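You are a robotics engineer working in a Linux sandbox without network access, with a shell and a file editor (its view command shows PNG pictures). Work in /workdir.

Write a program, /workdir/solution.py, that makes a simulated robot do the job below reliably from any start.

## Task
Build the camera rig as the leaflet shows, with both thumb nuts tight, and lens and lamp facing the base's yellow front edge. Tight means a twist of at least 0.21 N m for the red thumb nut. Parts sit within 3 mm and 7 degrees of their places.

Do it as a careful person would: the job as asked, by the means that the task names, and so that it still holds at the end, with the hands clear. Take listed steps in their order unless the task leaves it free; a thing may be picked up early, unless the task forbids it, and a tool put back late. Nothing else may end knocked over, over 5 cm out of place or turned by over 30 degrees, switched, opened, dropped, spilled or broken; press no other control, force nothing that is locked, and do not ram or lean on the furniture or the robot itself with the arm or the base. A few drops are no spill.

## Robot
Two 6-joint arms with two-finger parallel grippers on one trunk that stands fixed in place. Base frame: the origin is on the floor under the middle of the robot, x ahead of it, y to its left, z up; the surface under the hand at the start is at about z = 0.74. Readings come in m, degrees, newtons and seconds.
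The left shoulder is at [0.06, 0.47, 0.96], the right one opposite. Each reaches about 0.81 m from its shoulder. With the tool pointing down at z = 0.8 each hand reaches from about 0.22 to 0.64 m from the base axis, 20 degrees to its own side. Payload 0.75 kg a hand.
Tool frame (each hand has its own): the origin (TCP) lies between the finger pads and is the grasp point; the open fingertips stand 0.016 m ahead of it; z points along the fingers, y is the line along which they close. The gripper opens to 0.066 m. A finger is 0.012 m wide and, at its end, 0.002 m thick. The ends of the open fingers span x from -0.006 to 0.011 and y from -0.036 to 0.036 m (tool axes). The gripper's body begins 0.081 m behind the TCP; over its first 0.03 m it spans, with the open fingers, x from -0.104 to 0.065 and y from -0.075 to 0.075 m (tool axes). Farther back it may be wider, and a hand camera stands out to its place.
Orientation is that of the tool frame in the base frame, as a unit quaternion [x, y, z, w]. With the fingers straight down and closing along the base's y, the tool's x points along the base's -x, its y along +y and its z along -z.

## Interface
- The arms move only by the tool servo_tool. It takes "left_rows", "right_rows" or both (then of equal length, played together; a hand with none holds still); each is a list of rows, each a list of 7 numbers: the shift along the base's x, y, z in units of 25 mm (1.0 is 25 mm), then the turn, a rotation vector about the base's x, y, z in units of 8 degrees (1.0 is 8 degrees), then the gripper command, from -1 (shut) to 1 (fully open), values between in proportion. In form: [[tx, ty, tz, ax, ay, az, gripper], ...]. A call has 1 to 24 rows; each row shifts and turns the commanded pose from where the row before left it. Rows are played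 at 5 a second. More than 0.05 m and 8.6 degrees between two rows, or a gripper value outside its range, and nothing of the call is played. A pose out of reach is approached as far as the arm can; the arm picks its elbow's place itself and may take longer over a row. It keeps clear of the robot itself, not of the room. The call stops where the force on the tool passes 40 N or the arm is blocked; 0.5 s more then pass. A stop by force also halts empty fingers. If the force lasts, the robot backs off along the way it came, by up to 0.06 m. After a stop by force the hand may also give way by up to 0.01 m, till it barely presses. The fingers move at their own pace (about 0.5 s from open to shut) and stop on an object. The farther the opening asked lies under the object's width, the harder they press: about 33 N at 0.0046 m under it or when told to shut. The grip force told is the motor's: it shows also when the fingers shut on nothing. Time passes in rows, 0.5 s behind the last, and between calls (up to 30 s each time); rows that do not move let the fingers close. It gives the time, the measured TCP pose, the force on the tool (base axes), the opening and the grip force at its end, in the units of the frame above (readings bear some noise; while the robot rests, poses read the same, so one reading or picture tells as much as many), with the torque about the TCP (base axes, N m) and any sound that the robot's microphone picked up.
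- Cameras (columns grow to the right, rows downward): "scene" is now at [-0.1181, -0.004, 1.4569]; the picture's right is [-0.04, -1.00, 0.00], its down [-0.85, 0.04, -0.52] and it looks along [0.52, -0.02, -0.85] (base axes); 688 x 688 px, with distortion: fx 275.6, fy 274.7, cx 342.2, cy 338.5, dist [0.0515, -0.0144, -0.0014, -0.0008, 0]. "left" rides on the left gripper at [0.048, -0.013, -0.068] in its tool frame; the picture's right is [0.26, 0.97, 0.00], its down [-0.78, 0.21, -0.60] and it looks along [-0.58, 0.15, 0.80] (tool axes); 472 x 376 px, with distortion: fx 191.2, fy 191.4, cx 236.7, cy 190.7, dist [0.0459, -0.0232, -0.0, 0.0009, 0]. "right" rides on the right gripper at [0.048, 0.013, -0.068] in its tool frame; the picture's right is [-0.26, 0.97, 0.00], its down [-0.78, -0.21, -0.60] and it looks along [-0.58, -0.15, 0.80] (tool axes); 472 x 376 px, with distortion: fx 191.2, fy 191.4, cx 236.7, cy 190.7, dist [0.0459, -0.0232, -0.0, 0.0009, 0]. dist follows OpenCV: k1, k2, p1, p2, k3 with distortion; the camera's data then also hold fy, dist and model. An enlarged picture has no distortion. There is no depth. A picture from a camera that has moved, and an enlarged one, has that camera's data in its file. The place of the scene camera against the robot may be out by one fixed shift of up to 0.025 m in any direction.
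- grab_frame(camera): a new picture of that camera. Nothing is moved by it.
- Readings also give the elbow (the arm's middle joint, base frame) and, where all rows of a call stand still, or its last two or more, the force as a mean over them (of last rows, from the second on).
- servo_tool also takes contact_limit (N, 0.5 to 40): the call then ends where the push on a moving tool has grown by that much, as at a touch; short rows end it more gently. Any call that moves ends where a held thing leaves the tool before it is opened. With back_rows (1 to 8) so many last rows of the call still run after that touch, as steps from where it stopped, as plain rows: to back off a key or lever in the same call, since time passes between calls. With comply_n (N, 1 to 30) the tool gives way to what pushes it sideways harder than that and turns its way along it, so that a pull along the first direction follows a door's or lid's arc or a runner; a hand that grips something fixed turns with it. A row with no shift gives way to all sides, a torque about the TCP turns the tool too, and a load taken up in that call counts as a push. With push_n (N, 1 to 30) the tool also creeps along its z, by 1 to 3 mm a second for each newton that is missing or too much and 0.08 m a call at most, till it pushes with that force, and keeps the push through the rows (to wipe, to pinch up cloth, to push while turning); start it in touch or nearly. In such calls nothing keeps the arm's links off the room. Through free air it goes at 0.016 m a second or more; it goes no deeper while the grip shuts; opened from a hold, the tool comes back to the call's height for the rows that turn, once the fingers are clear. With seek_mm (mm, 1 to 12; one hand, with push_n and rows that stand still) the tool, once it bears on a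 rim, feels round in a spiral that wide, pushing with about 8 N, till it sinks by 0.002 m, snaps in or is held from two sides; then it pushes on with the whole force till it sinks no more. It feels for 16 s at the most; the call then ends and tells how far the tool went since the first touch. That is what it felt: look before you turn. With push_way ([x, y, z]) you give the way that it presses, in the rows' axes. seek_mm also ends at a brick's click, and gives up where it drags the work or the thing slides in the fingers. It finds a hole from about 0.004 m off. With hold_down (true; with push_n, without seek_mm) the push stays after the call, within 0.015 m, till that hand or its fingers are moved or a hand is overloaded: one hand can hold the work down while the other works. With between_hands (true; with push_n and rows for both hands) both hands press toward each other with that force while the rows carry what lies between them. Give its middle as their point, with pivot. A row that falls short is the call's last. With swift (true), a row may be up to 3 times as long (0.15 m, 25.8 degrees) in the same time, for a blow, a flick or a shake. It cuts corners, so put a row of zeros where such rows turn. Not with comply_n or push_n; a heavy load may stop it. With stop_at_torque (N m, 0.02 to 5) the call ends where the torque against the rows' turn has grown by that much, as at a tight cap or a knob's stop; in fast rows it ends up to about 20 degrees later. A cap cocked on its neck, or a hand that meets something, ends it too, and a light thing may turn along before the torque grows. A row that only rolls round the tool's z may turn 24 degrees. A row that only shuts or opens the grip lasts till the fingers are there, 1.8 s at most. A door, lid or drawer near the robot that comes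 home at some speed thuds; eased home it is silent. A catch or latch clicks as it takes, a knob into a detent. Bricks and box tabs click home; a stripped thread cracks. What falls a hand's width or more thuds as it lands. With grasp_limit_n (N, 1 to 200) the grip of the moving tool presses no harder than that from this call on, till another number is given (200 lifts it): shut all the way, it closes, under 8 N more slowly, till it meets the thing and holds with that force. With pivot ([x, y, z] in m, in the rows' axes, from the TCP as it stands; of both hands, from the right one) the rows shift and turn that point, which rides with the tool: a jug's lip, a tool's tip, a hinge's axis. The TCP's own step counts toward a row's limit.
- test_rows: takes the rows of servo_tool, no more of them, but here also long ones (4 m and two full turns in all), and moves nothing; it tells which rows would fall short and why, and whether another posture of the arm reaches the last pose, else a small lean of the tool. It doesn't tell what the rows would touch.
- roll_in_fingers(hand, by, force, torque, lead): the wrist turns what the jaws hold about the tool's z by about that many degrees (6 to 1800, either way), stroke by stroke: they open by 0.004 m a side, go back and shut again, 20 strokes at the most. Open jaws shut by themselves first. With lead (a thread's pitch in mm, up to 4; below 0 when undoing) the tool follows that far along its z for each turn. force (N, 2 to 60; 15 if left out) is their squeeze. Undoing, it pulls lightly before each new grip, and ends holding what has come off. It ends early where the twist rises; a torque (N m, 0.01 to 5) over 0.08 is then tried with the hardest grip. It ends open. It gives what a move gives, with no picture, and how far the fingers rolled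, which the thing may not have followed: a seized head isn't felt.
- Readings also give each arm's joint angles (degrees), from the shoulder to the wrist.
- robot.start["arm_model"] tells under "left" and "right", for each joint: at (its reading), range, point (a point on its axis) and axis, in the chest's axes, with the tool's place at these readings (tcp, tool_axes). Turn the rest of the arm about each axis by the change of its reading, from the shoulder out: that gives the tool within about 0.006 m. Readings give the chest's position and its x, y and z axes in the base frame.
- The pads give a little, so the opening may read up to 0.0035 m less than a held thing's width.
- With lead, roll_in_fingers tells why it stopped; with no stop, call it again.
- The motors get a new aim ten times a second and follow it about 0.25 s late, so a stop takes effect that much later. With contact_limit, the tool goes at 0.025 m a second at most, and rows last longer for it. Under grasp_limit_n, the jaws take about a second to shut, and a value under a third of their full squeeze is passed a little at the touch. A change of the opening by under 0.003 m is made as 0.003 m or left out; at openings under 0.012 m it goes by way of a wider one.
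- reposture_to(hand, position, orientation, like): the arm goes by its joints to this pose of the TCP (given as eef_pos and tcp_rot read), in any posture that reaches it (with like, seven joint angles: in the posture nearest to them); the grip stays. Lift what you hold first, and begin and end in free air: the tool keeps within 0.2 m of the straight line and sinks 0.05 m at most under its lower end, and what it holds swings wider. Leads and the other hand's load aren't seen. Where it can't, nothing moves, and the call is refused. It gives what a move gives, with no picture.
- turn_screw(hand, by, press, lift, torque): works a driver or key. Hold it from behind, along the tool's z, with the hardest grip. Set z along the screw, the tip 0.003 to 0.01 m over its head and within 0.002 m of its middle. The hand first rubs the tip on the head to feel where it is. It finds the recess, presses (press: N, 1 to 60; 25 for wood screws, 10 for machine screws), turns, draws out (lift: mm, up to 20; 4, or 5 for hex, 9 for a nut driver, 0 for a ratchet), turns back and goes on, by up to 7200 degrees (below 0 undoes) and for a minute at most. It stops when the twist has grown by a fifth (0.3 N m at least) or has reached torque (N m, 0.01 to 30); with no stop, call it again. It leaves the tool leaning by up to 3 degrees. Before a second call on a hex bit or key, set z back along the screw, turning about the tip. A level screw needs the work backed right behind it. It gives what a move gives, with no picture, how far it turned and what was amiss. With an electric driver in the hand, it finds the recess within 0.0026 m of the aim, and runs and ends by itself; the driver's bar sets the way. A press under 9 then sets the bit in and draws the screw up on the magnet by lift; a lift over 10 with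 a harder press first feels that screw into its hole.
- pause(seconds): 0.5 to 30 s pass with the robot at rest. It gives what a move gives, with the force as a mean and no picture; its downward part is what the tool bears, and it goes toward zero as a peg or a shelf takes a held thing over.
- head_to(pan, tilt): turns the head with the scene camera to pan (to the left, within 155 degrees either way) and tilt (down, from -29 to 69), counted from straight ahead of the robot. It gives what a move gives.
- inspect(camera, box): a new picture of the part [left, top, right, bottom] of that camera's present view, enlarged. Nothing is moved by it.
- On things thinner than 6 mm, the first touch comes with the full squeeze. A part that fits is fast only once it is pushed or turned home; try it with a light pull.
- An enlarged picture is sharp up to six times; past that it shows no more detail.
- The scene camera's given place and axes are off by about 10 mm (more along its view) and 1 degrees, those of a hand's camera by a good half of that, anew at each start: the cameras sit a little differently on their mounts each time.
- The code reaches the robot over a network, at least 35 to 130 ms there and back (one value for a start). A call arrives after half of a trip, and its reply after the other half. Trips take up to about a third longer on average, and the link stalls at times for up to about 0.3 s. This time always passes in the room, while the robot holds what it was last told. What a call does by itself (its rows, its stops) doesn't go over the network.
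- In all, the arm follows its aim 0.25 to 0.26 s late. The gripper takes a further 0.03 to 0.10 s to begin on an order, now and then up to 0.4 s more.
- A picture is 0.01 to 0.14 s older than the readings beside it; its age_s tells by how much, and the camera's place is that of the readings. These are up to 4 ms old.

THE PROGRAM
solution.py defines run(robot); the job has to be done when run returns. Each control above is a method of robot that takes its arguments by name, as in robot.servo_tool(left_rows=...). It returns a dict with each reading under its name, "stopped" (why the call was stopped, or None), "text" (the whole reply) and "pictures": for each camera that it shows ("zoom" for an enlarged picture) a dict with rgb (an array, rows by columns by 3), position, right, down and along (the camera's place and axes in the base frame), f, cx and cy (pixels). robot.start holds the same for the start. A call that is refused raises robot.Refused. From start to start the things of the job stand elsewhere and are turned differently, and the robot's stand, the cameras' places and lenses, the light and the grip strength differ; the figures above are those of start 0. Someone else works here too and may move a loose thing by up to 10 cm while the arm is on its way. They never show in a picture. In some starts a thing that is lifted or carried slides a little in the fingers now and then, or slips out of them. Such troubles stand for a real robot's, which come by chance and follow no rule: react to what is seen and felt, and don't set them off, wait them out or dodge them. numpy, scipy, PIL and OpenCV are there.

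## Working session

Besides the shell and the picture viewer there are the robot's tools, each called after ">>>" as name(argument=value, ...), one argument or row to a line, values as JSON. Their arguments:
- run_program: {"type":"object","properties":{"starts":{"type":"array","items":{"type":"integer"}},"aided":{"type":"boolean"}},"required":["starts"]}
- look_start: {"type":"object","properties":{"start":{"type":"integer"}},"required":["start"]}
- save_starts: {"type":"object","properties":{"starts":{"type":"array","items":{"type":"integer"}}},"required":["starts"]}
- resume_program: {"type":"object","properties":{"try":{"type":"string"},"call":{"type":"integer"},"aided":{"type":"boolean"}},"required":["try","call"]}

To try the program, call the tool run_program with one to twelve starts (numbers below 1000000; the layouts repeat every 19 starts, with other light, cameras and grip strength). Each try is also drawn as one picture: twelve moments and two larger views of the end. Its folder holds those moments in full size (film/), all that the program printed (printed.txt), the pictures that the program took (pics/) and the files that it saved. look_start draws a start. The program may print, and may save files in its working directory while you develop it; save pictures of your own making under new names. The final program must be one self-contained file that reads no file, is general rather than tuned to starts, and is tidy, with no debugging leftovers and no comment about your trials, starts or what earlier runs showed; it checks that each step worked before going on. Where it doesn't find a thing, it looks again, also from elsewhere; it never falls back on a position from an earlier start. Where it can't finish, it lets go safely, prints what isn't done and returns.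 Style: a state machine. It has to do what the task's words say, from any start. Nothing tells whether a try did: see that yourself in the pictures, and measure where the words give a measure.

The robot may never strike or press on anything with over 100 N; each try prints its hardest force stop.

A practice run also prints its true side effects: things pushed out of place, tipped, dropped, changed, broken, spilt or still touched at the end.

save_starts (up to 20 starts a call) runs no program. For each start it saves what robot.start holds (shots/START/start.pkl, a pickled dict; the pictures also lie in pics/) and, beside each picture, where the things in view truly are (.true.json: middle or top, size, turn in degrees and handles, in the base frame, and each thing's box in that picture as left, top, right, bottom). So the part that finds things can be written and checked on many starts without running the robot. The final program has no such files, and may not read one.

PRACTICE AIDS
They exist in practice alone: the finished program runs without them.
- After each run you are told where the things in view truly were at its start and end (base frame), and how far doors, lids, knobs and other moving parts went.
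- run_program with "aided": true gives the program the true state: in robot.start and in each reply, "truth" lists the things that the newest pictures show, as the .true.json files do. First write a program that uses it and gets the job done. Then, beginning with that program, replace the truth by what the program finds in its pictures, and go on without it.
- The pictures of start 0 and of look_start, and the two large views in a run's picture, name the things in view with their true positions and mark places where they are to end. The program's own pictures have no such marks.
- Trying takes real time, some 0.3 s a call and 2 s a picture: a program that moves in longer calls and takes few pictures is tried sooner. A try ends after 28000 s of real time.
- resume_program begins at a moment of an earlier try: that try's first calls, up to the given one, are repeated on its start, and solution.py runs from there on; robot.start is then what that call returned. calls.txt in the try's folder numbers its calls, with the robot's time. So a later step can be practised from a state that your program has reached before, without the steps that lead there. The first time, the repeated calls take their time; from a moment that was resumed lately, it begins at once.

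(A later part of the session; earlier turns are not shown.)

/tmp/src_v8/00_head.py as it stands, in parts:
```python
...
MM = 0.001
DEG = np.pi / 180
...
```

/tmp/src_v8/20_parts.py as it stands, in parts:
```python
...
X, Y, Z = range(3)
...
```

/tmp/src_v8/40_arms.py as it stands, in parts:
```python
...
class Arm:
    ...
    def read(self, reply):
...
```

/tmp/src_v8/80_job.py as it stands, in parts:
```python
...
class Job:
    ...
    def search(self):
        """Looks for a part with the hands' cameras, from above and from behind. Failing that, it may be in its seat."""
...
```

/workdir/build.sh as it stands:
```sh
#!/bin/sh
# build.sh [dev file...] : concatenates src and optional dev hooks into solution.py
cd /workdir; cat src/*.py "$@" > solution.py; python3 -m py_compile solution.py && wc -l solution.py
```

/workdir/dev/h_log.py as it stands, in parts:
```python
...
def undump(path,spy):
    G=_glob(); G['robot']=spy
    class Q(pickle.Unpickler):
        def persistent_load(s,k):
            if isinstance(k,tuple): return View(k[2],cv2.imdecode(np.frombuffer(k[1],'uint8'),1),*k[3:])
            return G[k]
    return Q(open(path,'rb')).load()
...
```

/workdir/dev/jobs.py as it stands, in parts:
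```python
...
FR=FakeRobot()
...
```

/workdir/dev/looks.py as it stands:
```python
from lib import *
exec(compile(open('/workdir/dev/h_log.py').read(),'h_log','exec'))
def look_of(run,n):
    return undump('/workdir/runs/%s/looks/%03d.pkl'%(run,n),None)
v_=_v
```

```bash
cd /workdir && rm -rf /tmp/src_v8 && cp -r src /tmp/src_v8; rm -f dev/resume.txt; ./build.sh dev/h_log.py; sed -n 140,200p dev/h_log.py | cut -c1-240
```

```text
2646 solution.py
    Sight.survey=survey
    db=Sight.doubtful
    def doubtful(self):
        ft=self._fit_things
        def f(*a):
            fit=ft(*a); del self._fit_things; cv2.imwrite('looks/final.jpg',_overlay(fit.outlines[0])[:,:,::-1]); cv2.imwrite('looks/final_raw.jpg',fit.outlines[0].view.rgb[:,:,::-1])
            print(' final '+' '.join('%s %.2f/%.1f/%.0f'%(p.name[:3],firmness(fit.outlines,p),norm(p.astray()[:3])/MM,norm(p.astray()[3:])/DEG) for p in self.bench.parts if p.seated)); return fit
        self._fit_things=f; return db(self)
    Sight.doubtful=doubtful
    st=Job.step
    def step(self,state):
        m=self.move; d=''; name=state.__name__
        if name in CKPT: dump((job,name),'ck/%d.pkl'%spy.n,spy)
        if m is not None and name in('pick','drag'):
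            H0=m.grip; f_=lambda H:'%d%s'%(angle_between(H[:3,2],-UP)/DEG,'^' if H[2,0]>0.1 else '')
            d='%s %s w%d c%.1f %s'%(m.part.name,m.arm.side,m.width/MM,m.cost,f_(H0))+('' if name=='drag' else '>'+f_(m.goal@inv(m.hold))+('' if m.spot is None else ' via %s'%_v(m.spot[:3,3]*100,0)))
        print('[%.0f #%d] %s %s'%(spy.t,spy.n,name,d))
        return st(self,state)
    Job.step=step
    return spy,job,getattr(job,first or 'prepare')
CKPT=('choose','tighten','insert','recover','check','carry')
def verdict(spy,job):
    spy.grab_frame(camera='scene'); B=job.bench; tb=true_of(spy,B.base)
    if not tb: return
    T=pose(np.array(tb['centre'])-[0,0,.015],rot_z(tb['yaw']*DEG)); out=[]
    for p in B.parts:
        c=carry(T@p.seat_on(B.base),p.shape.centre); ts=[t for t in spy.truth if t['name']==_NAMES[p.name]]
        if ts and p.seated:
            t=min(ts,key=lambda t:norm(t['centre']-c)); out.append('%s%s y%d t%d'%(p.name[:4],_v((t['centre']-c)@T[:3,:3]/MM),wrap((t['yaw']-tb['yaw'])*DEG)/DEG,t['tilt']))
    print('VERDICT base',tb['centre'],tb['yaw'],'|',' | '.join(out))
def run(robot):
    spy,job,state=instrument(robot)
    try: main(spy,job,state)
    except Exception: print(traceback.format_exc()[-2500:])
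    verdict(spy,job)
    print('END t=%.0f calls=%d cpu=%.0f'%(spy.t,spy.n,time.process_time()))
def main(spy,job,state):
    while state: state=job.step(state)
```

>>> run_program(
  starts=[92,93,94,95,96,97,98,99],
  aided=true,
)

```text
start 92: the program ran to its end; ended at 1145 s after 795 calls; force stops 0; side effects: none; picture: runs/030_start92/film.png
truly, at the start (base frame, m): camera rig base middle [0.518, -0.077, 0.755], turned -80.0 degrees; square post middle [0.582, 0.224, 0.798], turned -80.0 degrees; square post middle [0.594, 0.155, 0.798], turned -80.0 degrees; blue cross bar middle [0.481, 0.283, 0.767], turned 10.0 degrees; camera cradle middle [0.667, -0.442, 0.754], turned -99.0 degrees; small camera middle [0.485, -0.299, 0.783], turned -68.0 degrees; small video lamp middle [0.503, 0.211, 0.783], turned -80.0 degrees; amber lamp filter middle [0.514, 0.147, 0.775], turned -80.0 degrees; stick microphone middle [0.579, -0.424, 0.787], turned -88.0 degrees; yellow windscreen middle [0.494, -0.417, 0.78], turned -88.0 degrees; green battery pack middle [0.407, -0.36, 0.772], turned -100.0 degrees; red thumb nut middle [0.419, 0.197, 0.767], turned -80.0 degrees; red thumb nut middle [0.431, 0.13, 0.767], turned -80.0 degrees; first gear tray middle [0.493, 0.209, 0.75], turned -80.0 degrees; second gear tray middle [0.487, -0.357, 0.75], turned -88.0 degrees; letter p block middle [0.582, 0.483, 0.753], turned -98.0 degrees
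truly, at the end (base frame, m): camera rig base middle [0.316, -0.033, 0.755], turned -104.0 degrees; square post middle [0.33, -0.1, 0.804], turned 166.0 degrees; square post middle [0.36, 0.021, 0.804], turned -105.0 degrees; blue cross bar middle [0.346, -0.039, 0.842], turned -104.0 degrees; camera cradle middle [0.346, -0.039, 0.856], turned 77.0 degrees; small camera middle [0.342, -0.037, 0.889], turned -104.0 degrees; small video lamp middle [0.373, 0.072, 0.872], turned -104.0 degrees; amber lamp filter middle [0.367, 0.074, 0.892], turned -104.0 degrees; stick microphone middle [0.318, -0.15, 0.876], turned -160.0 degrees; yellow windscreen middle [0.318, -0.15, 0.909], turned 41.0 degrees; green battery pack middle [0.284, -0.024, 0.773], turned -104.0 degrees; red thumb nut middle [0.36, 0.021, 0.856], turned -78.0 degrees; red thumb nut middle [0.33, -0.1, 0.856], turned 125.0 degrees; letter z block middle [0.582, 0.547, 0.753], turned -170.0 degrees

start 93: the program ran to its end; ended at 1034 s after 736 calls; force stops 0; side effects: none; picture: runs/030_start93/film.png
truly, at the start (base frame, m): camera rig base middle [0.454, -0.103, 0.755], turned -67.0 degrees; square post middle [0.536, 0.209, 0.798], turned -91.0 degrees; square post middle [0.535, 0.139, 0.798], turned -91.0 degrees; blue cross bar middle [0.448, 0.286, 0.767], turned -1.0 degrees; camera cradle middle [0.501, -0.323, 0.767], turned -86.0 degrees; small camera middle [0.413, -0.336, 0.783], turned -66.0 degrees; small video lamp middle [0.456, 0.211, 0.783], turned -91.0 degrees; amber lamp filter middle [0.455, 0.146, 0.775], turned -91.0 degrees; stick microphone middle [0.556, -0.548, 0.751], turned 4.0 degrees; yellow windscreen middle [0.426, -0.454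, 0.78], turned -86.0 degrees; green battery pack middle [0.337, -0.4, 0.772], turned -98.0 degrees; red thumb nut middle [0.371, 0.213, 0.767], turned -91.0 degrees; red thumb nut middle [0.37, 0.145, 0.767], turned -91.0 degrees; first gear tray middle [0.446, 0.211, 0.75], turned -91.0 degrees; second gear tray middle [0.416, -0.394, 0.75], turned -86.0 degrees; letter p block middle [0.532, 0.433, 0.753], turned -98.0 degrees
truly, at the end (base frame, m): camera rig base middle [0.331, -0.036, 0.755], turned -54.0 degrees; square post middle [0.391, -0.068, 0.804], turned -146.0 degrees; square post middle [0.318, 0.032, 0.804], turned 124.0 degrees; blue cross bar middle [0.354, -0.017, 0.842], turned -54.0 degrees; camera cradle middle [0.355, -0.017, 0.856], turned -54.0 degrees; small camera middle [0.352, -0.019, 0.889], turned -54.0 degrees; small video lamp middle [0.287, 0.075, 0.872], turned -54.0 degrees; amber lamp filter middle [0.281, 0.072, 0.892], turned 126.0 degrees; stick microphone middle [0.422, -0.108, 0.876], turned 108.0 degrees; yellow windscreen middle [0.422, -0.108, 0.909], turned 10.0 degrees; green battery pack middle [0.305, -0.054, 0.773], turned 126.0 degrees; red thumb nut middle [0.318, 0.032, 0.856], turned -34.0 degrees; red thumb nut middle [0.391, -0.068, 0.856], turned 76.0 degrees; letter z block middle [0.532, 0.497, 0.753], turned -170.0 degrees; second gear tray middle [0.416, -0.394, 0.75], turned -86.0 degrees

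start 94: the program ran to its end; ended at 1148 s after 820 calls; force stops 0; side effects: none; picture: runs/030_start94/film.png
truly, at the start (base frame, m): camera rig base middle [0.571, -0.084, 0.755], turned -16.0 degrees; square post middle [0.601, 0.174, 0.798], turned -89.0 degrees; square post middle [0.602, 0.104, 0.798], turned -89.0 degrees; blue cross bar middle [0.51, 0.247, 0.767], turned 1.0 degrees; camera cradle middle [0.599, -0.56, 0.754], turned -15.0 degrees; small camera middle [0.541, -0.342, 0.783], turned -70.0 degrees; small video lamp middle [0.521, 0.172, 0.783], turned -89.0 degrees; amber lamp filter middle [0.522, 0.107, 0.775], turned -89.0 degrees; stick microphone middle [0.518, -0.565, 0.751], turned -1.0 degrees; yellow windscreen middle [0.545, -0.46, 0.78], turned -90.0 degrees; green battery pack middle [0.46, -0.4, 0.772], turned -102.0 degrees; red thumb nut middle [0.436, 0.171, 0.767], turned -89.0 degrees; red thumb nut middle [0.437, 0.103, 0.767], turned -89.0 degrees; first gear tray middle [0.511, 0.172, 0.75], turned -89.0 degrees; letter p block middle [0.632, 0.433, 0.753], turned -98.0 degrees
truly, at the end (base frame, m): camera rig base middle [0.342, -0.07, 0.755], turned -89.0 degrees; square post middle [0.371, -0.007, 0.804], turned 180.0 degrees; square post middle [0.373, -0.131, 0.804], turned 180.0 degrees; blue cross bar middle [0.373, -0.068, 0.842], turned -88.0 degrees; camera cradle middle [0.373, -0.069, 0.856], turned 92.0 degrees; small camera middle [0.369, -0.07, 0.889], turned -88.0 degrees; small video lamp middle [0.369, 0.045, 0.872], turned -88.0 degrees; amber lamp filter middle [0.362, 0.045, 0.892], turned -88.0 degrees; stick microphone middle [0.376, -0.182, 0.876],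 turned -1.0 degrees; yellow windscreen middle [0.376, -0.182, 0.909], turned 52.0 degrees; green battery pack middle [0.31, -0.07, 0.773], turned -89.0 degrees; red thumb nut middle [0.371, -0.007, 0.856], turned -31.0 degrees; red thumb nut middle [0.373, -0.131, 0.856], turned -157.0 degrees

start 95: the program ran to its end; ended at 1577 s after 1090 calls; force stops 0; side effects: none; picture: runs/030_start95/film.png
truly, at the start (base frame, m): camera rig base middle [0.438, -0.029, 0.755], turned 161.0 degrees; square post middle [0.507, 0.21, 0.798], turned -101.0 degrees; square post middle [0.494, 0.142, 0.798], turned -101.0 degrees; blue cross bar middle [0.433, 0.301, 0.767], turned -11.0 degrees; camera cradle middle [0.548, -0.478, 0.759], turned -178.0 degrees; small camera middle [0.44, -0.29, 0.783], turned -70.0 degrees; small video lamp middle [0.429, 0.226, 0.783], turned -101.0 degrees; amber lamp filter middle [0.416, 0.162, 0.775], turned -101.0 degrees; stick microphone middle [0.624, -0.346, 0.751], turned 91.0 degrees; yellow windscreen middle [0.444, -0.408, 0.78], turned -90.0 degrees; green battery pack middle [0.359, -0.348, 0.772], turned -102.0 degrees; red thumb nut middle [0.345, 0.242, 0.767], turned -101.0 degrees; red thumb nut middle [0.332, 0.175, 0.767], turned -101.0 degrees; first gear tray middle [0.419, 0.227, 0.75], turned -101.0 degrees; letter p block middle [0.532, 0.483, 0.753], turned -98.0 degrees; letter r block middle [0.594, 0.455, 0.753], turned -176.0 degrees
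truly, at the end (base frame, m): camera rig base middle [0.365, -0.005, 0.755], turned 157.0 degrees; square post middle [0.41, -0.057, 0.804], turned -26.0 degrees; square post middle [0.296, -0.008, 0.804], turned -25.0 degrees; blue cross bar middle [0.352, -0.032, 0.842], turned 157.0 degrees; camera cradle middle [0.353, -0.033, 0.856], turned 157.0 degrees; small camera middle [0.355, -0.03, 0.889], turned 157.0 degrees; small video lamp middle [0.457, -0.078, 0.872], turned 157.0 degrees; amber lamp filter middle [0.459, -0.072, 0.892], turned -23.0 degrees; stick microphone middle [0.248, 0.012, 0.876], turned 174.0 degrees; yellow windscreen middle [0.248, 0.012, 0.909], turned 151.0 degrees; green battery pack middle [0.379, 0.025, 0.773], turned -23.0 degrees; red thumb nut middle [0.41, -0.057, 0.856], turned -60.0 degrees; red thumb nut middle [0.296, -0.008, 0.856], turned -122.0 degrees; letter z block middle [0.532, 0.547, 0.753], turned -170.0 degrees

start 96: the program ran to its end; ended at 1256 s after 870 calls; force stops 0; side effects: none; picture: runs/030_start96/film.png
truly, at the start (base frame, m): camera rig base middle [0.464, -0.088, 0.755], turned -15.0 degrees; square post middle [0.536, 0.162, 0.798], turned -90.0 degrees; square post middle [0.536, 0.092, 0.798], turned -90.0 degrees; blue cross bar middle [0.446, 0.237, 0.767], turned 0.0 degrees; camera cradle middle [0.585, -0.303, 0.759], turned 21.0 degrees; small camera middle [0.432, -0.324, 0.783], turned -55.0 degrees; small video lamp middle [0.456, 0.162, 0.783], turned -90.0 degrees; amber lamp filter middle [0.456, 0.097, 0.775], turned -90.0 degrees; stick microphone middle [0.551, -0.426, 0.787], turned -75.0 degrees; yellow windscreen middle [0.466, -0.438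, 0.78], turned -75.0 degrees; green battery pack middle [0.368, -0.401, 0.772], turned -87.0 degrees; red thumb nut middle [0.371, 0.162, 0.767], turned -90.0 degrees; red thumb nut middle [0.371, 0.094, 0.767], turned -90.0 degrees; first gear tray middle [0.446, 0.162, 0.75], turned -90.0 degrees; second gear tray middle [0.446, -0.381, 0.75], turned -75.0 degrees; letter p block middle [0.532, 0.483, 0.753], turned -98.0 degrees
truly, at the end (base frame, m): camera rig base middle [0.338, -0.055, 0.755], turned -20.0 degrees; square post middle [0.29, -0.006, 0.804], turned 158.0 degrees; square post middle [0.407, -0.047, 0.804], turned -111.0 degrees; blue cross bar middle [0.349, -0.026, 0.842], turned 161.0 degrees; camera cradle middle [0.349, -0.026, 0.856], turned -19.0 degrees; small camera middle [0.348, -0.03, 0.889], turned -19.0 degrees; small video lamp middle [0.241, 0.011, 0.872], turned -19.0 degrees; amber lamp filter middle [0.239, 0.005, 0.892], turned -19.0 degrees; stick microphone middle [0.457, -0.063, 0.876], turned 74.0 degrees; yellow windscreen middle [0.457, -0.063, 0.909], turned -26.0 degrees; green battery pack middle [0.327, -0.085, 0.773], turned -19.0 degrees; red thumb nut middle [0.29, -0.006, 0.856], turned 143.0 degrees; red thumb nut middle [0.407, -0.047, 0.856], turned 81.0 degrees; letter z block middle [0.532, 0.547, 0.753], turned -170.0 degrees; letter p block middle [0.532, 0.483, 0.753], turned -98.0 degrees; letter s block middle [0.594, 0.575, 0.753], turned -169.0 degrees

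start 97: the program ran to its end; ended at 1191 s after 863 calls; force stops 0; side effects: none; picture: runs/030_start97/film.png
truly, at the start (base frame, m): camera rig base middle [0.522, -0.005, 0.755], turned -93.0 degrees; square post middle [0.584, 0.264, 0.798], turned -92.0 degrees; square post middle [0.581, 0.194, 0.798], turned -92.0 degrees; blue cross bar middle [0.496, 0.342, 0.767], turned -2.0 degrees; camera cradle middle [0.605, -0.17, 0.754], turned 153.0 degrees; small camera middle [0.505, -0.242, 0.783], turned -87.0 degrees; small video lamp middle [0.504, 0.267, 0.783], turned -92.0 degrees; amber lamp filter middle [0.501, 0.202, 0.775], turned -92.0 degrees; stick microphone middle [0.434, -0.461, 0.751], turned 163.0 degrees; yellow windscreen middle [0.474, -0.356, 0.78], turned -107.0 degrees; green battery pack middle [0.411, -0.274, 0.772], turned -119.0 degrees; red thumb nut middle [0.419, 0.269, 0.767], turned -92.0 degrees; red thumb nut middle [0.416, 0.201, 0.767], turned -92.0 degrees; second gear tray middle [0.487, -0.297, 0.75], turned -107.0 degrees; first gear tray middle [0.494, 0.267, 0.75], turned -92.0 degrees
truly, at the end (base frame, m): camera rig base middle [0.328, 0.038, 0.755], turned -109.0 degrees; square post middle [0.376, 0.087, 0.804], turned -111.0 degrees; square post middle [0.336, -0.031, 0.804], turned -112.0 degrees; blue cross bar middle [0.356, 0.028, 0.842], turned -108.0 degrees; camera cradle middle [0.356, 0.028, 0.856], turned -109.0 degrees; small camera middle [0.352, 0.03, 0.889], turned -108.0 degrees; small video lamp middle [0.392, 0.137, 0.872], turned -108.0 degrees; amber lamp filter middle [0.386, 0.14, 0.892], turned -108.0 degrees; stick microphone middle [0.321,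 -0.08, 0.876], turned 102.0 degrees; yellow windscreen middle [0.321, -0.08, 0.909], turned 92.0 degrees; green battery pack middle [0.297, 0.049, 0.773], turned -109.0 degrees; red thumb nut middle [0.376, 0.087, 0.856], turned -154.0 degrees; red thumb nut middle [0.336, -0.031, 0.856], turned 52.0 degrees

start 98: the program ran to its end; ended at 1213 s after 813 calls; force stops 0; side effects: none; picture: runs/030_start98/film.png
truly, at the start (base frame, m): camera rig base middle [0.532, 0.03, 0.755], turned -162.0 degrees; square post middle [0.626, 0.329, 0.798], turned -81.0 degrees; square post middle [0.637, 0.26, 0.798], turned -81.0 degrees; blue cross bar middle [0.525, 0.389, 0.767], turned 9.0 degrees; camera cradle middle [0.697, -0.189, 0.758], turned -125.0 degrees; small camera middle [0.513, -0.183, 0.783], turned -62.0 degrees; small video lamp middle [0.547, 0.317, 0.783], turned -81.0 degrees; amber lamp filter middle [0.557, 0.252, 0.775], turned -81.0 degrees; stick microphone middle [0.536, -0.406, 0.751], turned 6.0 degrees; yellow windscreen middle [0.534, -0.299, 0.78], turned -82.0 degrees; green battery pack middle [0.442, -0.253, 0.772], turned -94.0 degrees; red thumb nut middle [0.463, 0.304, 0.767], turned -81.0 degrees; red thumb nut middle [0.473, 0.236, 0.767], turned -81.0 degrees; first gear tray middle [0.537, 0.315, 0.75], turned -81.0 degrees; letter p block middle [0.632, 0.583, 0.753], turned -98.0 degrees
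truly, at the end (base frame, m): camera rig base middle [0.356, 0.025, 0.755], turned -95.0 degrees; square post middle [0.392, 0.084, 0.804], turned -98.0 degrees; square post middle [0.381, -0.04, 0.804], turned 172.0 degrees; blue cross bar middle [0.386, 0.022, 0.842], turned 85.0 degrees; camera cradle middle [0.387, 0.022, 0.856], turned -94.0 degrees; small camera middle [0.382, 0.022, 0.889], turned -95.0 degrees; small video lamp middle [0.395, 0.135, 0.872], turned -94.0 degrees; amber lamp filter middle [0.388, 0.136, 0.892], turned -94.0 degrees; stick microphone middle [0.377, -0.092, 0.876], turned -60.0 degrees; yellow windscreen middle [0.378, -0.092, 0.909], turned 58.0 degrees; green battery pack middle [0.325, 0.028, 0.773], turned 85.0 degrees; red thumb nut middle [0.381, -0.04, 0.856], turned 34.0 degrees; red thumb nut middle [0.392, 0.084, 0.856], turned 113.0 degrees

start 99: the program ran to its end; ended at 1139 s after 773 calls; force stops 0; side effects: none; picture: runs/030_start99/film.png
truly, at the start (base frame, m): camera rig base middle [0.495, 0.026, 0.755], turned -174.0 degrees; square post middle [0.575, 0.284, 0.798], turned -104.0 degrees; square post middle [0.558, 0.216, 0.798], turned -104.0 degrees; blue cross bar middle [0.506, 0.378, 0.767], turned -14.0 degrees; camera cradle middle [0.484, -0.457, 0.754], turned -1.0 degrees; small camera middle [0.473, -0.244, 0.783], turned -69.0 degrees; small video lamp middle [0.498, 0.303, 0.783], turned -104.0 degrees; amber lamp filter middle [0.482, 0.24, 0.775], turned -104.0 degrees; stick microphone middle [0.565, -0.37, 0.787], turned -89.0 degrees; yellow windscreen middle [0.48, -0.362, 0.78], turned -89.0 degrees; green battery pack middle [0.394, -0.304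, 0.772], turned -101.0 degrees; red thumb nut middle [0.415, 0.323, 0.767], turned -104.0 degrees; red thumb nut middle [0.399, 0.257, 0.767], turned -104.0 degrees; first gear tray middle [0.488, 0.305, 0.75], turned -104.0 degrees; letter p block middle [0.582, 0.533, 0.753], turned -98.0 degrees; letter r block middle [0.644, 0.505, 0.753], turned -176.0 degrees
truly, at the end (base frame, m): camera rig base middle [0.374, 0.082, 0.755], turned -142.0 degrees; square post middle [0.441, 0.096, 0.804], turned 36.0 degrees; square post middle [0.343, 0.02, 0.804], turned -145.0 degrees; blue cross bar middle [0.393, 0.057, 0.842], turned -142.0 degrees; camera cradle middle [0.393, 0.057, 0.856], turned -142.0 degrees; small camera middle [0.39, 0.06, 0.889], turned -142.0 degrees; small video lamp middle [0.483, 0.127, 0.872], turned -142.0 degrees; amber lamp filter middle [0.479, 0.132, 0.892], turned 38.0 degrees; stick microphone middle [0.303, -0.012, 0.876], turned 83.0 degrees; yellow windscreen middle [0.302, -0.012, 0.909], turned -120.0 degrees; green battery pack middle [0.355, 0.108, 0.773], turned 38.0 degrees; red thumb nut middle [0.343, 0.02, 0.856], turned -29.0 degrees; red thumb nut middle [0.441, 0.096, 0.856], turned 161.0 degrees
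```

```bash
cd /workdir; cat > dev/sum.sh <<'EOF'
#!/bin/sh
# sum.sh RUNPREFIX : troubles, worst final offsets and twists of each try
for d in /workdir/runs/$1_*; do echo "== $(basename $d)"; grep -vE "^ |^\[|^VERDICT" $d/out.txt | cut -c1-150
python3 - $d <<'PY'
import re,sys
t=open(sys.argv[1]+'/out.txt').read(); v=re.search(r'VERDICT.*',t)
if v:
    w=[(max(abs(float(x)) for x in m[2].split()),m[1],m[2],int(m[3])) for m in re.finditer(r'(\w+)\[([^\]]*)\] y-?\d+ t(\d+)',v[0])]
    print('  n=%d worst'%len(w),[(a[1],a[2]) for a in sorted(w)[-2:]],'tilt',max(min(a[3],180-a[3]) for a in w),'twist',[max(float(x) for x in re.findall(r' T([\d.]+)',s.split('] verify')[0]) or [0]) for s in t.split('] tighten')[1:]])
PY
done
EOF
chmod +x dev/sum.sh; dev/sum.sh 030
```

```text
== 030_start92
The rig is built.
END t=1145 calls=795 cpu=106
  n=12 worst [('filt', '-2.2 1.3 0.0'), ('came', '-2.4 0.3 -0.3')] tilt 0 twist [0.51, 0.41]
== 030_start93
The rig is built.
END t=1034 calls=736 cpu=81
  n=12 worst [('wind', '-2.3 1.3 -1.0'), ('filt', '-2.8 0.7 0.0')] tilt 0 twist [0.45, 0.44]
== 030_start94
The rig is built.
END t=1148 calls=820 cpu=96
  n=12 worst [('micr', '-1.4 2.0 -0.5'), ('wind', '-1.4 2.0 -1.0')] tilt 0 twist [0.37, 0.44]
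== 030_start95
the lamp is not where it should be
The rig is built.
END t=1577 calls=1090 cpu=233
  n=12 worst [('lamp', '0.8 2.1 0.0'), ('filt', '1.3 2.6 0.0')] tilt 0 twist [0.39, 0.37]
== 030_start96
The rig is built.
END t=1256 calls=870 cpu=103
  n=12 worst [('micr', '0.6 3.2 -0.5'), ('wind', '0.6 3.2 -1.0')] tilt 0 twist [0.41, 0.37]
== 030_start97
The rig is built.
END t=1191 calls=863 cpu=107
  n=12 worst [('micr', '-0.1 1.8 -0.5'), ('wind', '-0.1 1.8 -1.0')] tilt 0 twist [0.45, 0.43]
== 030_start98
The rig is built.
END t=1212 calls=813 cpu=101
  n=12 worst [('micr', '0.7 1.1 -0.5'), ('wind', '0.6 2.1 -1.0')] tilt 0 twist [0.42, 0.4]
== 030_start99
the windscreen is not where it should be
The rig is built.
END t=1139 calls=773 cpu=95
  n=12 worst [('lamp', '0.4 2.5 0.0'), ('filt', '0.5 2.9 0.0')] tilt 0 twist [0.4, 0.43]
```

```bash
cd /workdir; python3 - <<'EOF'
import re,glob,numpy as np
R=[]
for f in sorted(glob.glob('runs/0[23]*/out.txt')):
    t=open(f).read(); v=re.search(r'VERDICT.*',t)
    if not v or 'The rig is built' not in t or 'FORCED' in t: continue
    a=np.array([[float(x) for x in m[2].split()] for m in re.finditer(r'(\w+)\[([^\]]*)\] y-?\d+ t(\d+)',v[0])])
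    if len(a)!=12: continue
    R.append(a); print(f[9:16],'bat',a[0,:2],'posts',a[1,:2],a[2,:2],'bar',a[3,:2],'lamp',a[6,:2],'mic',a[8,:2],'fil',a[9,:2],'cam',a[10,:2]) if f>'runs/028' else 0
R=np.array(R); np.set_printoptions(precision=2,suppress=True)
print(len(R)); print(np.c_[R.mean(0),R.std(0)])
print('twist of bar vs posts (mm at 114)',np.mean((R[:,8,1]-R[:,6,1])/2-(R[:,2,1]-R[:,1,1])/2*114/62),np.std((R[:,8,1]-R[:,6,1])/2-(R[:,2,1]-R[:,1,1])/2*114/62))
EOF
```

```text
start78 bat [-0.4  1.1] posts [ 0.4 -0.2] [0.5 0.3] bar [-0.6  0. ] lamp [-0.6 -1.1] mic [-1.5  1.9] fil [-0.3 -1.3] cam [-0.4  0.2]
start79 bat [ 0.3 -0.7] posts [-0.8 -0.7] [-0.8  0.8] bar [-0.5  0.7] lamp [-1.3 -1.9] mic [-1.7  3.4] fil [-1.1 -1.4] cam [-1.   0.4]
start80 bat [-1.  0.] posts [ 0.  -0.6] [ 0.6 -0.2] bar [ 1.4 -0.6] lamp [1.4 0.5] mic [1.2 0.5] fil [1.4 0.9] cam [ 1.1 -0.1]
start82 bat [-1.   0.2] posts [ 0. -1.] [ 1. -1.] bar [0. 0.] lamp [0.  0.9] mic [0. 0.] fil [-1.   1.7] cam [0.  0.2]
start83 bat [-1.6 -1. ] posts [-0.3 -0.2] [-0.1 -0.3] bar [-0.7 -0.4] lamp [-0.7  0.9] mic [-0.7 -0.8] fil [-1.3  1.4] cam [-1.   0.6]
start84 bat [-1.1  0.6] posts [-0.4 -0.4] [0.1 0.1] bar [-0.7  0.3] lamp [0.  0.4] mic [-1.5  1. ] fil [-0.1  1.1] cam [-1.1  0.3]
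start85 bat [0.  1.5] posts [ 0.  -0.6] [-0.6  0.6] bar [-0.9  0.4] lamp [-0.4 -0.8] mic [0.5 3.1] fil [-0.7  0.6] cam [-0.6  0.4]
start92 bat [-1. -1.] posts [-1.  -0.4] [-0.4 -0.2] bar [-1.4  0.6] lamp [-1.7  0.8] mic [-1.   0.2] fil [-2.2  1.3] cam [-2.4  0.3]
start93 bat [-0.7  0.6] posts [-0.7 -0.5] [-0.8 -0.3] bar [-1.9 -0.2] lamp [-1.7  0.5] mic [-2.3  1.3] fil [-2.8  0.7] cam [-1.4  1.1]
start94 bat [-0.6  0.2] posts [-0.5  0.1] [-0.5 -0.1] bar [-1.5  1. ] lamp [-0.5 -0.1] mic [-1.4  2. ] fil [-0.6 -0.3] cam [0.5 1.1]
start95 bat [-1.2 -0.9] posts [0.3 0.3] [ 0.3 -0.3] bar [ 1.4 -0.1] lamp [0.8 2.1] mic [0.3 0.1] fil [1.3 2.6] cam [-0.6  1.1]
start96 bat [-0.1  0.2] posts [ 0.1 -0.4] [0.1 1.1] bar [0.4 1. ] lamp [ 0.3 -0.3] mic [0.6 3.2] fil [0.4 0.2] cam [0.8 1.1]
start97 bat [-0.3 -0.7] posts [ 0.  -0.6] [0.6 0. ] bar [ 0.3 -0.3] lamp [-0.4 -0.8] mic [-0.1  1.8] fil [-1.3 -0.7] cam [-0.2 -0.6]
start98 bat [-0.3  1.1] posts [0.1 0.7] [0.6 0.6] bar [0.4 0.1] lamp [1.  0.2] mic [0.7 1.1] fil [ 0.6 -0.1] cam [0.7 0.3]
start99 bat [-1.  0.] posts [0.6 0.2] [ 0.6 -0.2] bar [0.4 1.4] lamp [0.4 2.5] mic [-0.2  0.4] fil [0.5 2.9] cam [0.9 1.3]
29
[[-0.47  0.21  0.    0.58  0.78  0.  ]
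 [-0.03 -0.21 -0.43  0.55  0.45  0.25]
 [-0.01  0.15 -0.47  0.55  0.5   0.18]
 [-0.18  0.25  0.    0.87  0.63  0.  ]
 [-0.03 -0.21 -0.47  0.55  0.45  0.18]
 [-0.03  0.18 -0.5   0.54  0.53  0.  ]
 [-0.2   0.2   0.    0.8   1.24  0.  ]
 [-0.23  0.45  0.    0.74  0.63  0.  ]
 [-0.36  1.41 -0.5   0.88  1.13  0.  ]
 [-0.19  0.59  0.    1.05  1.36  0.  ]
 [-0.25  0.37 -0.3   0.88  0.82  0.  ]
 [-0.42  1.59 -1.    0.91  1.12  0.  ]]
twist of bar vs posts (mm at 114) 0.2789210233592881 0.7577495536536977
```

```bash
cd /workdir/dev && cat > t1.py <<'EOF'
from jobs import *
import re
R=[];Y=[]
for f in sorted(glob.glob('/workdir/runs/0[23]*/out.txt')):
    t=open(f).read(); v=re.search(r'VERDICT.*',t)
    if not v or 'The rig is built' not in t or 'FORCED' in t: continue
    y=[int(m[3]) for m in re.finditer(r'(\w+)\[([^\]]*)\] y(-?\d+) t(\d+)',v[0])]
    if len(y)!=12: continue
    Y.append([(a+45)%90-45 for a in y])
    n=re.findall(r'#(\d+)\] check',t)[-1]
    try: job=undump(os.path.dirname(f)+'/ck/%s.pkl'%n,FR)[0]
    except Exception as e: continue
    B=job.bench; R.append([np.r_[(p.local-p.seat)[:2,3]/MM,np.arctan2(p.local[1,0],p.local[0,0])/DEG*(not p.kind.round)] for p in B.parts])
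R=np.array(R); np.set_printoptions(precision=2,suppress=True); Y=np.array(Y)
for p,m,s,a,b in zip(B.parts,R.mean(0),R.std(0),Y.mean(0),Y.std(0)): print(p.name,m,s,'true yaw %.2f %.2f'%(a,b))
EOF
python3 t1.py
```

```text
battery [-0.22  0.11  0.05] [ 0.33  0.37  0.13] true yaw 0.07 0.36
post [ 0.01 -0.02 -0.09] [ 0.12  0.09  0.19] true yaw -1.52 1.10
post [ 0.04  0.03 -0.26] [ 0.15  0.13  0.28] true yaw -1.90 1.09
bar [-0.16  0.28  0.36] [ 0.35  0.32  0.35] true yaw 0.55 0.89
nut [ 0.03  0.08  0.  ] [ 0.11  0.07  0.  ] true yaw 4.38 27.87
nut [ 0.02  0.03  0.  ] [ 0.16  0.11  0.  ] true yaw -4.00 26.18
lamp [-0.05  0.31  0.01] [ 0.15  0.25  0.44] true yaw 0.07 0.36
cradle [-0.02  0.13  0.13] [ 0.24  0.17  0.18] true yaw 0.34 0.76
microphone [ 0.    0.18  0.  ] [ 0.22  0.21  0.  ] true yaw 8.97 25.30
filter [ 0.05  0.14  0.04] [ 0.1   0.44  0.2 ] true yaw 0.55 0.89
camera [-0.01  0.26 -0.06] [ 0.29  0.26  0.13] true yaw 0.00 0.00
windscreen [-0.03  0.05  0.  ] [ 0.39  0.35  0.  ] true yaw -7.97 22.98
```

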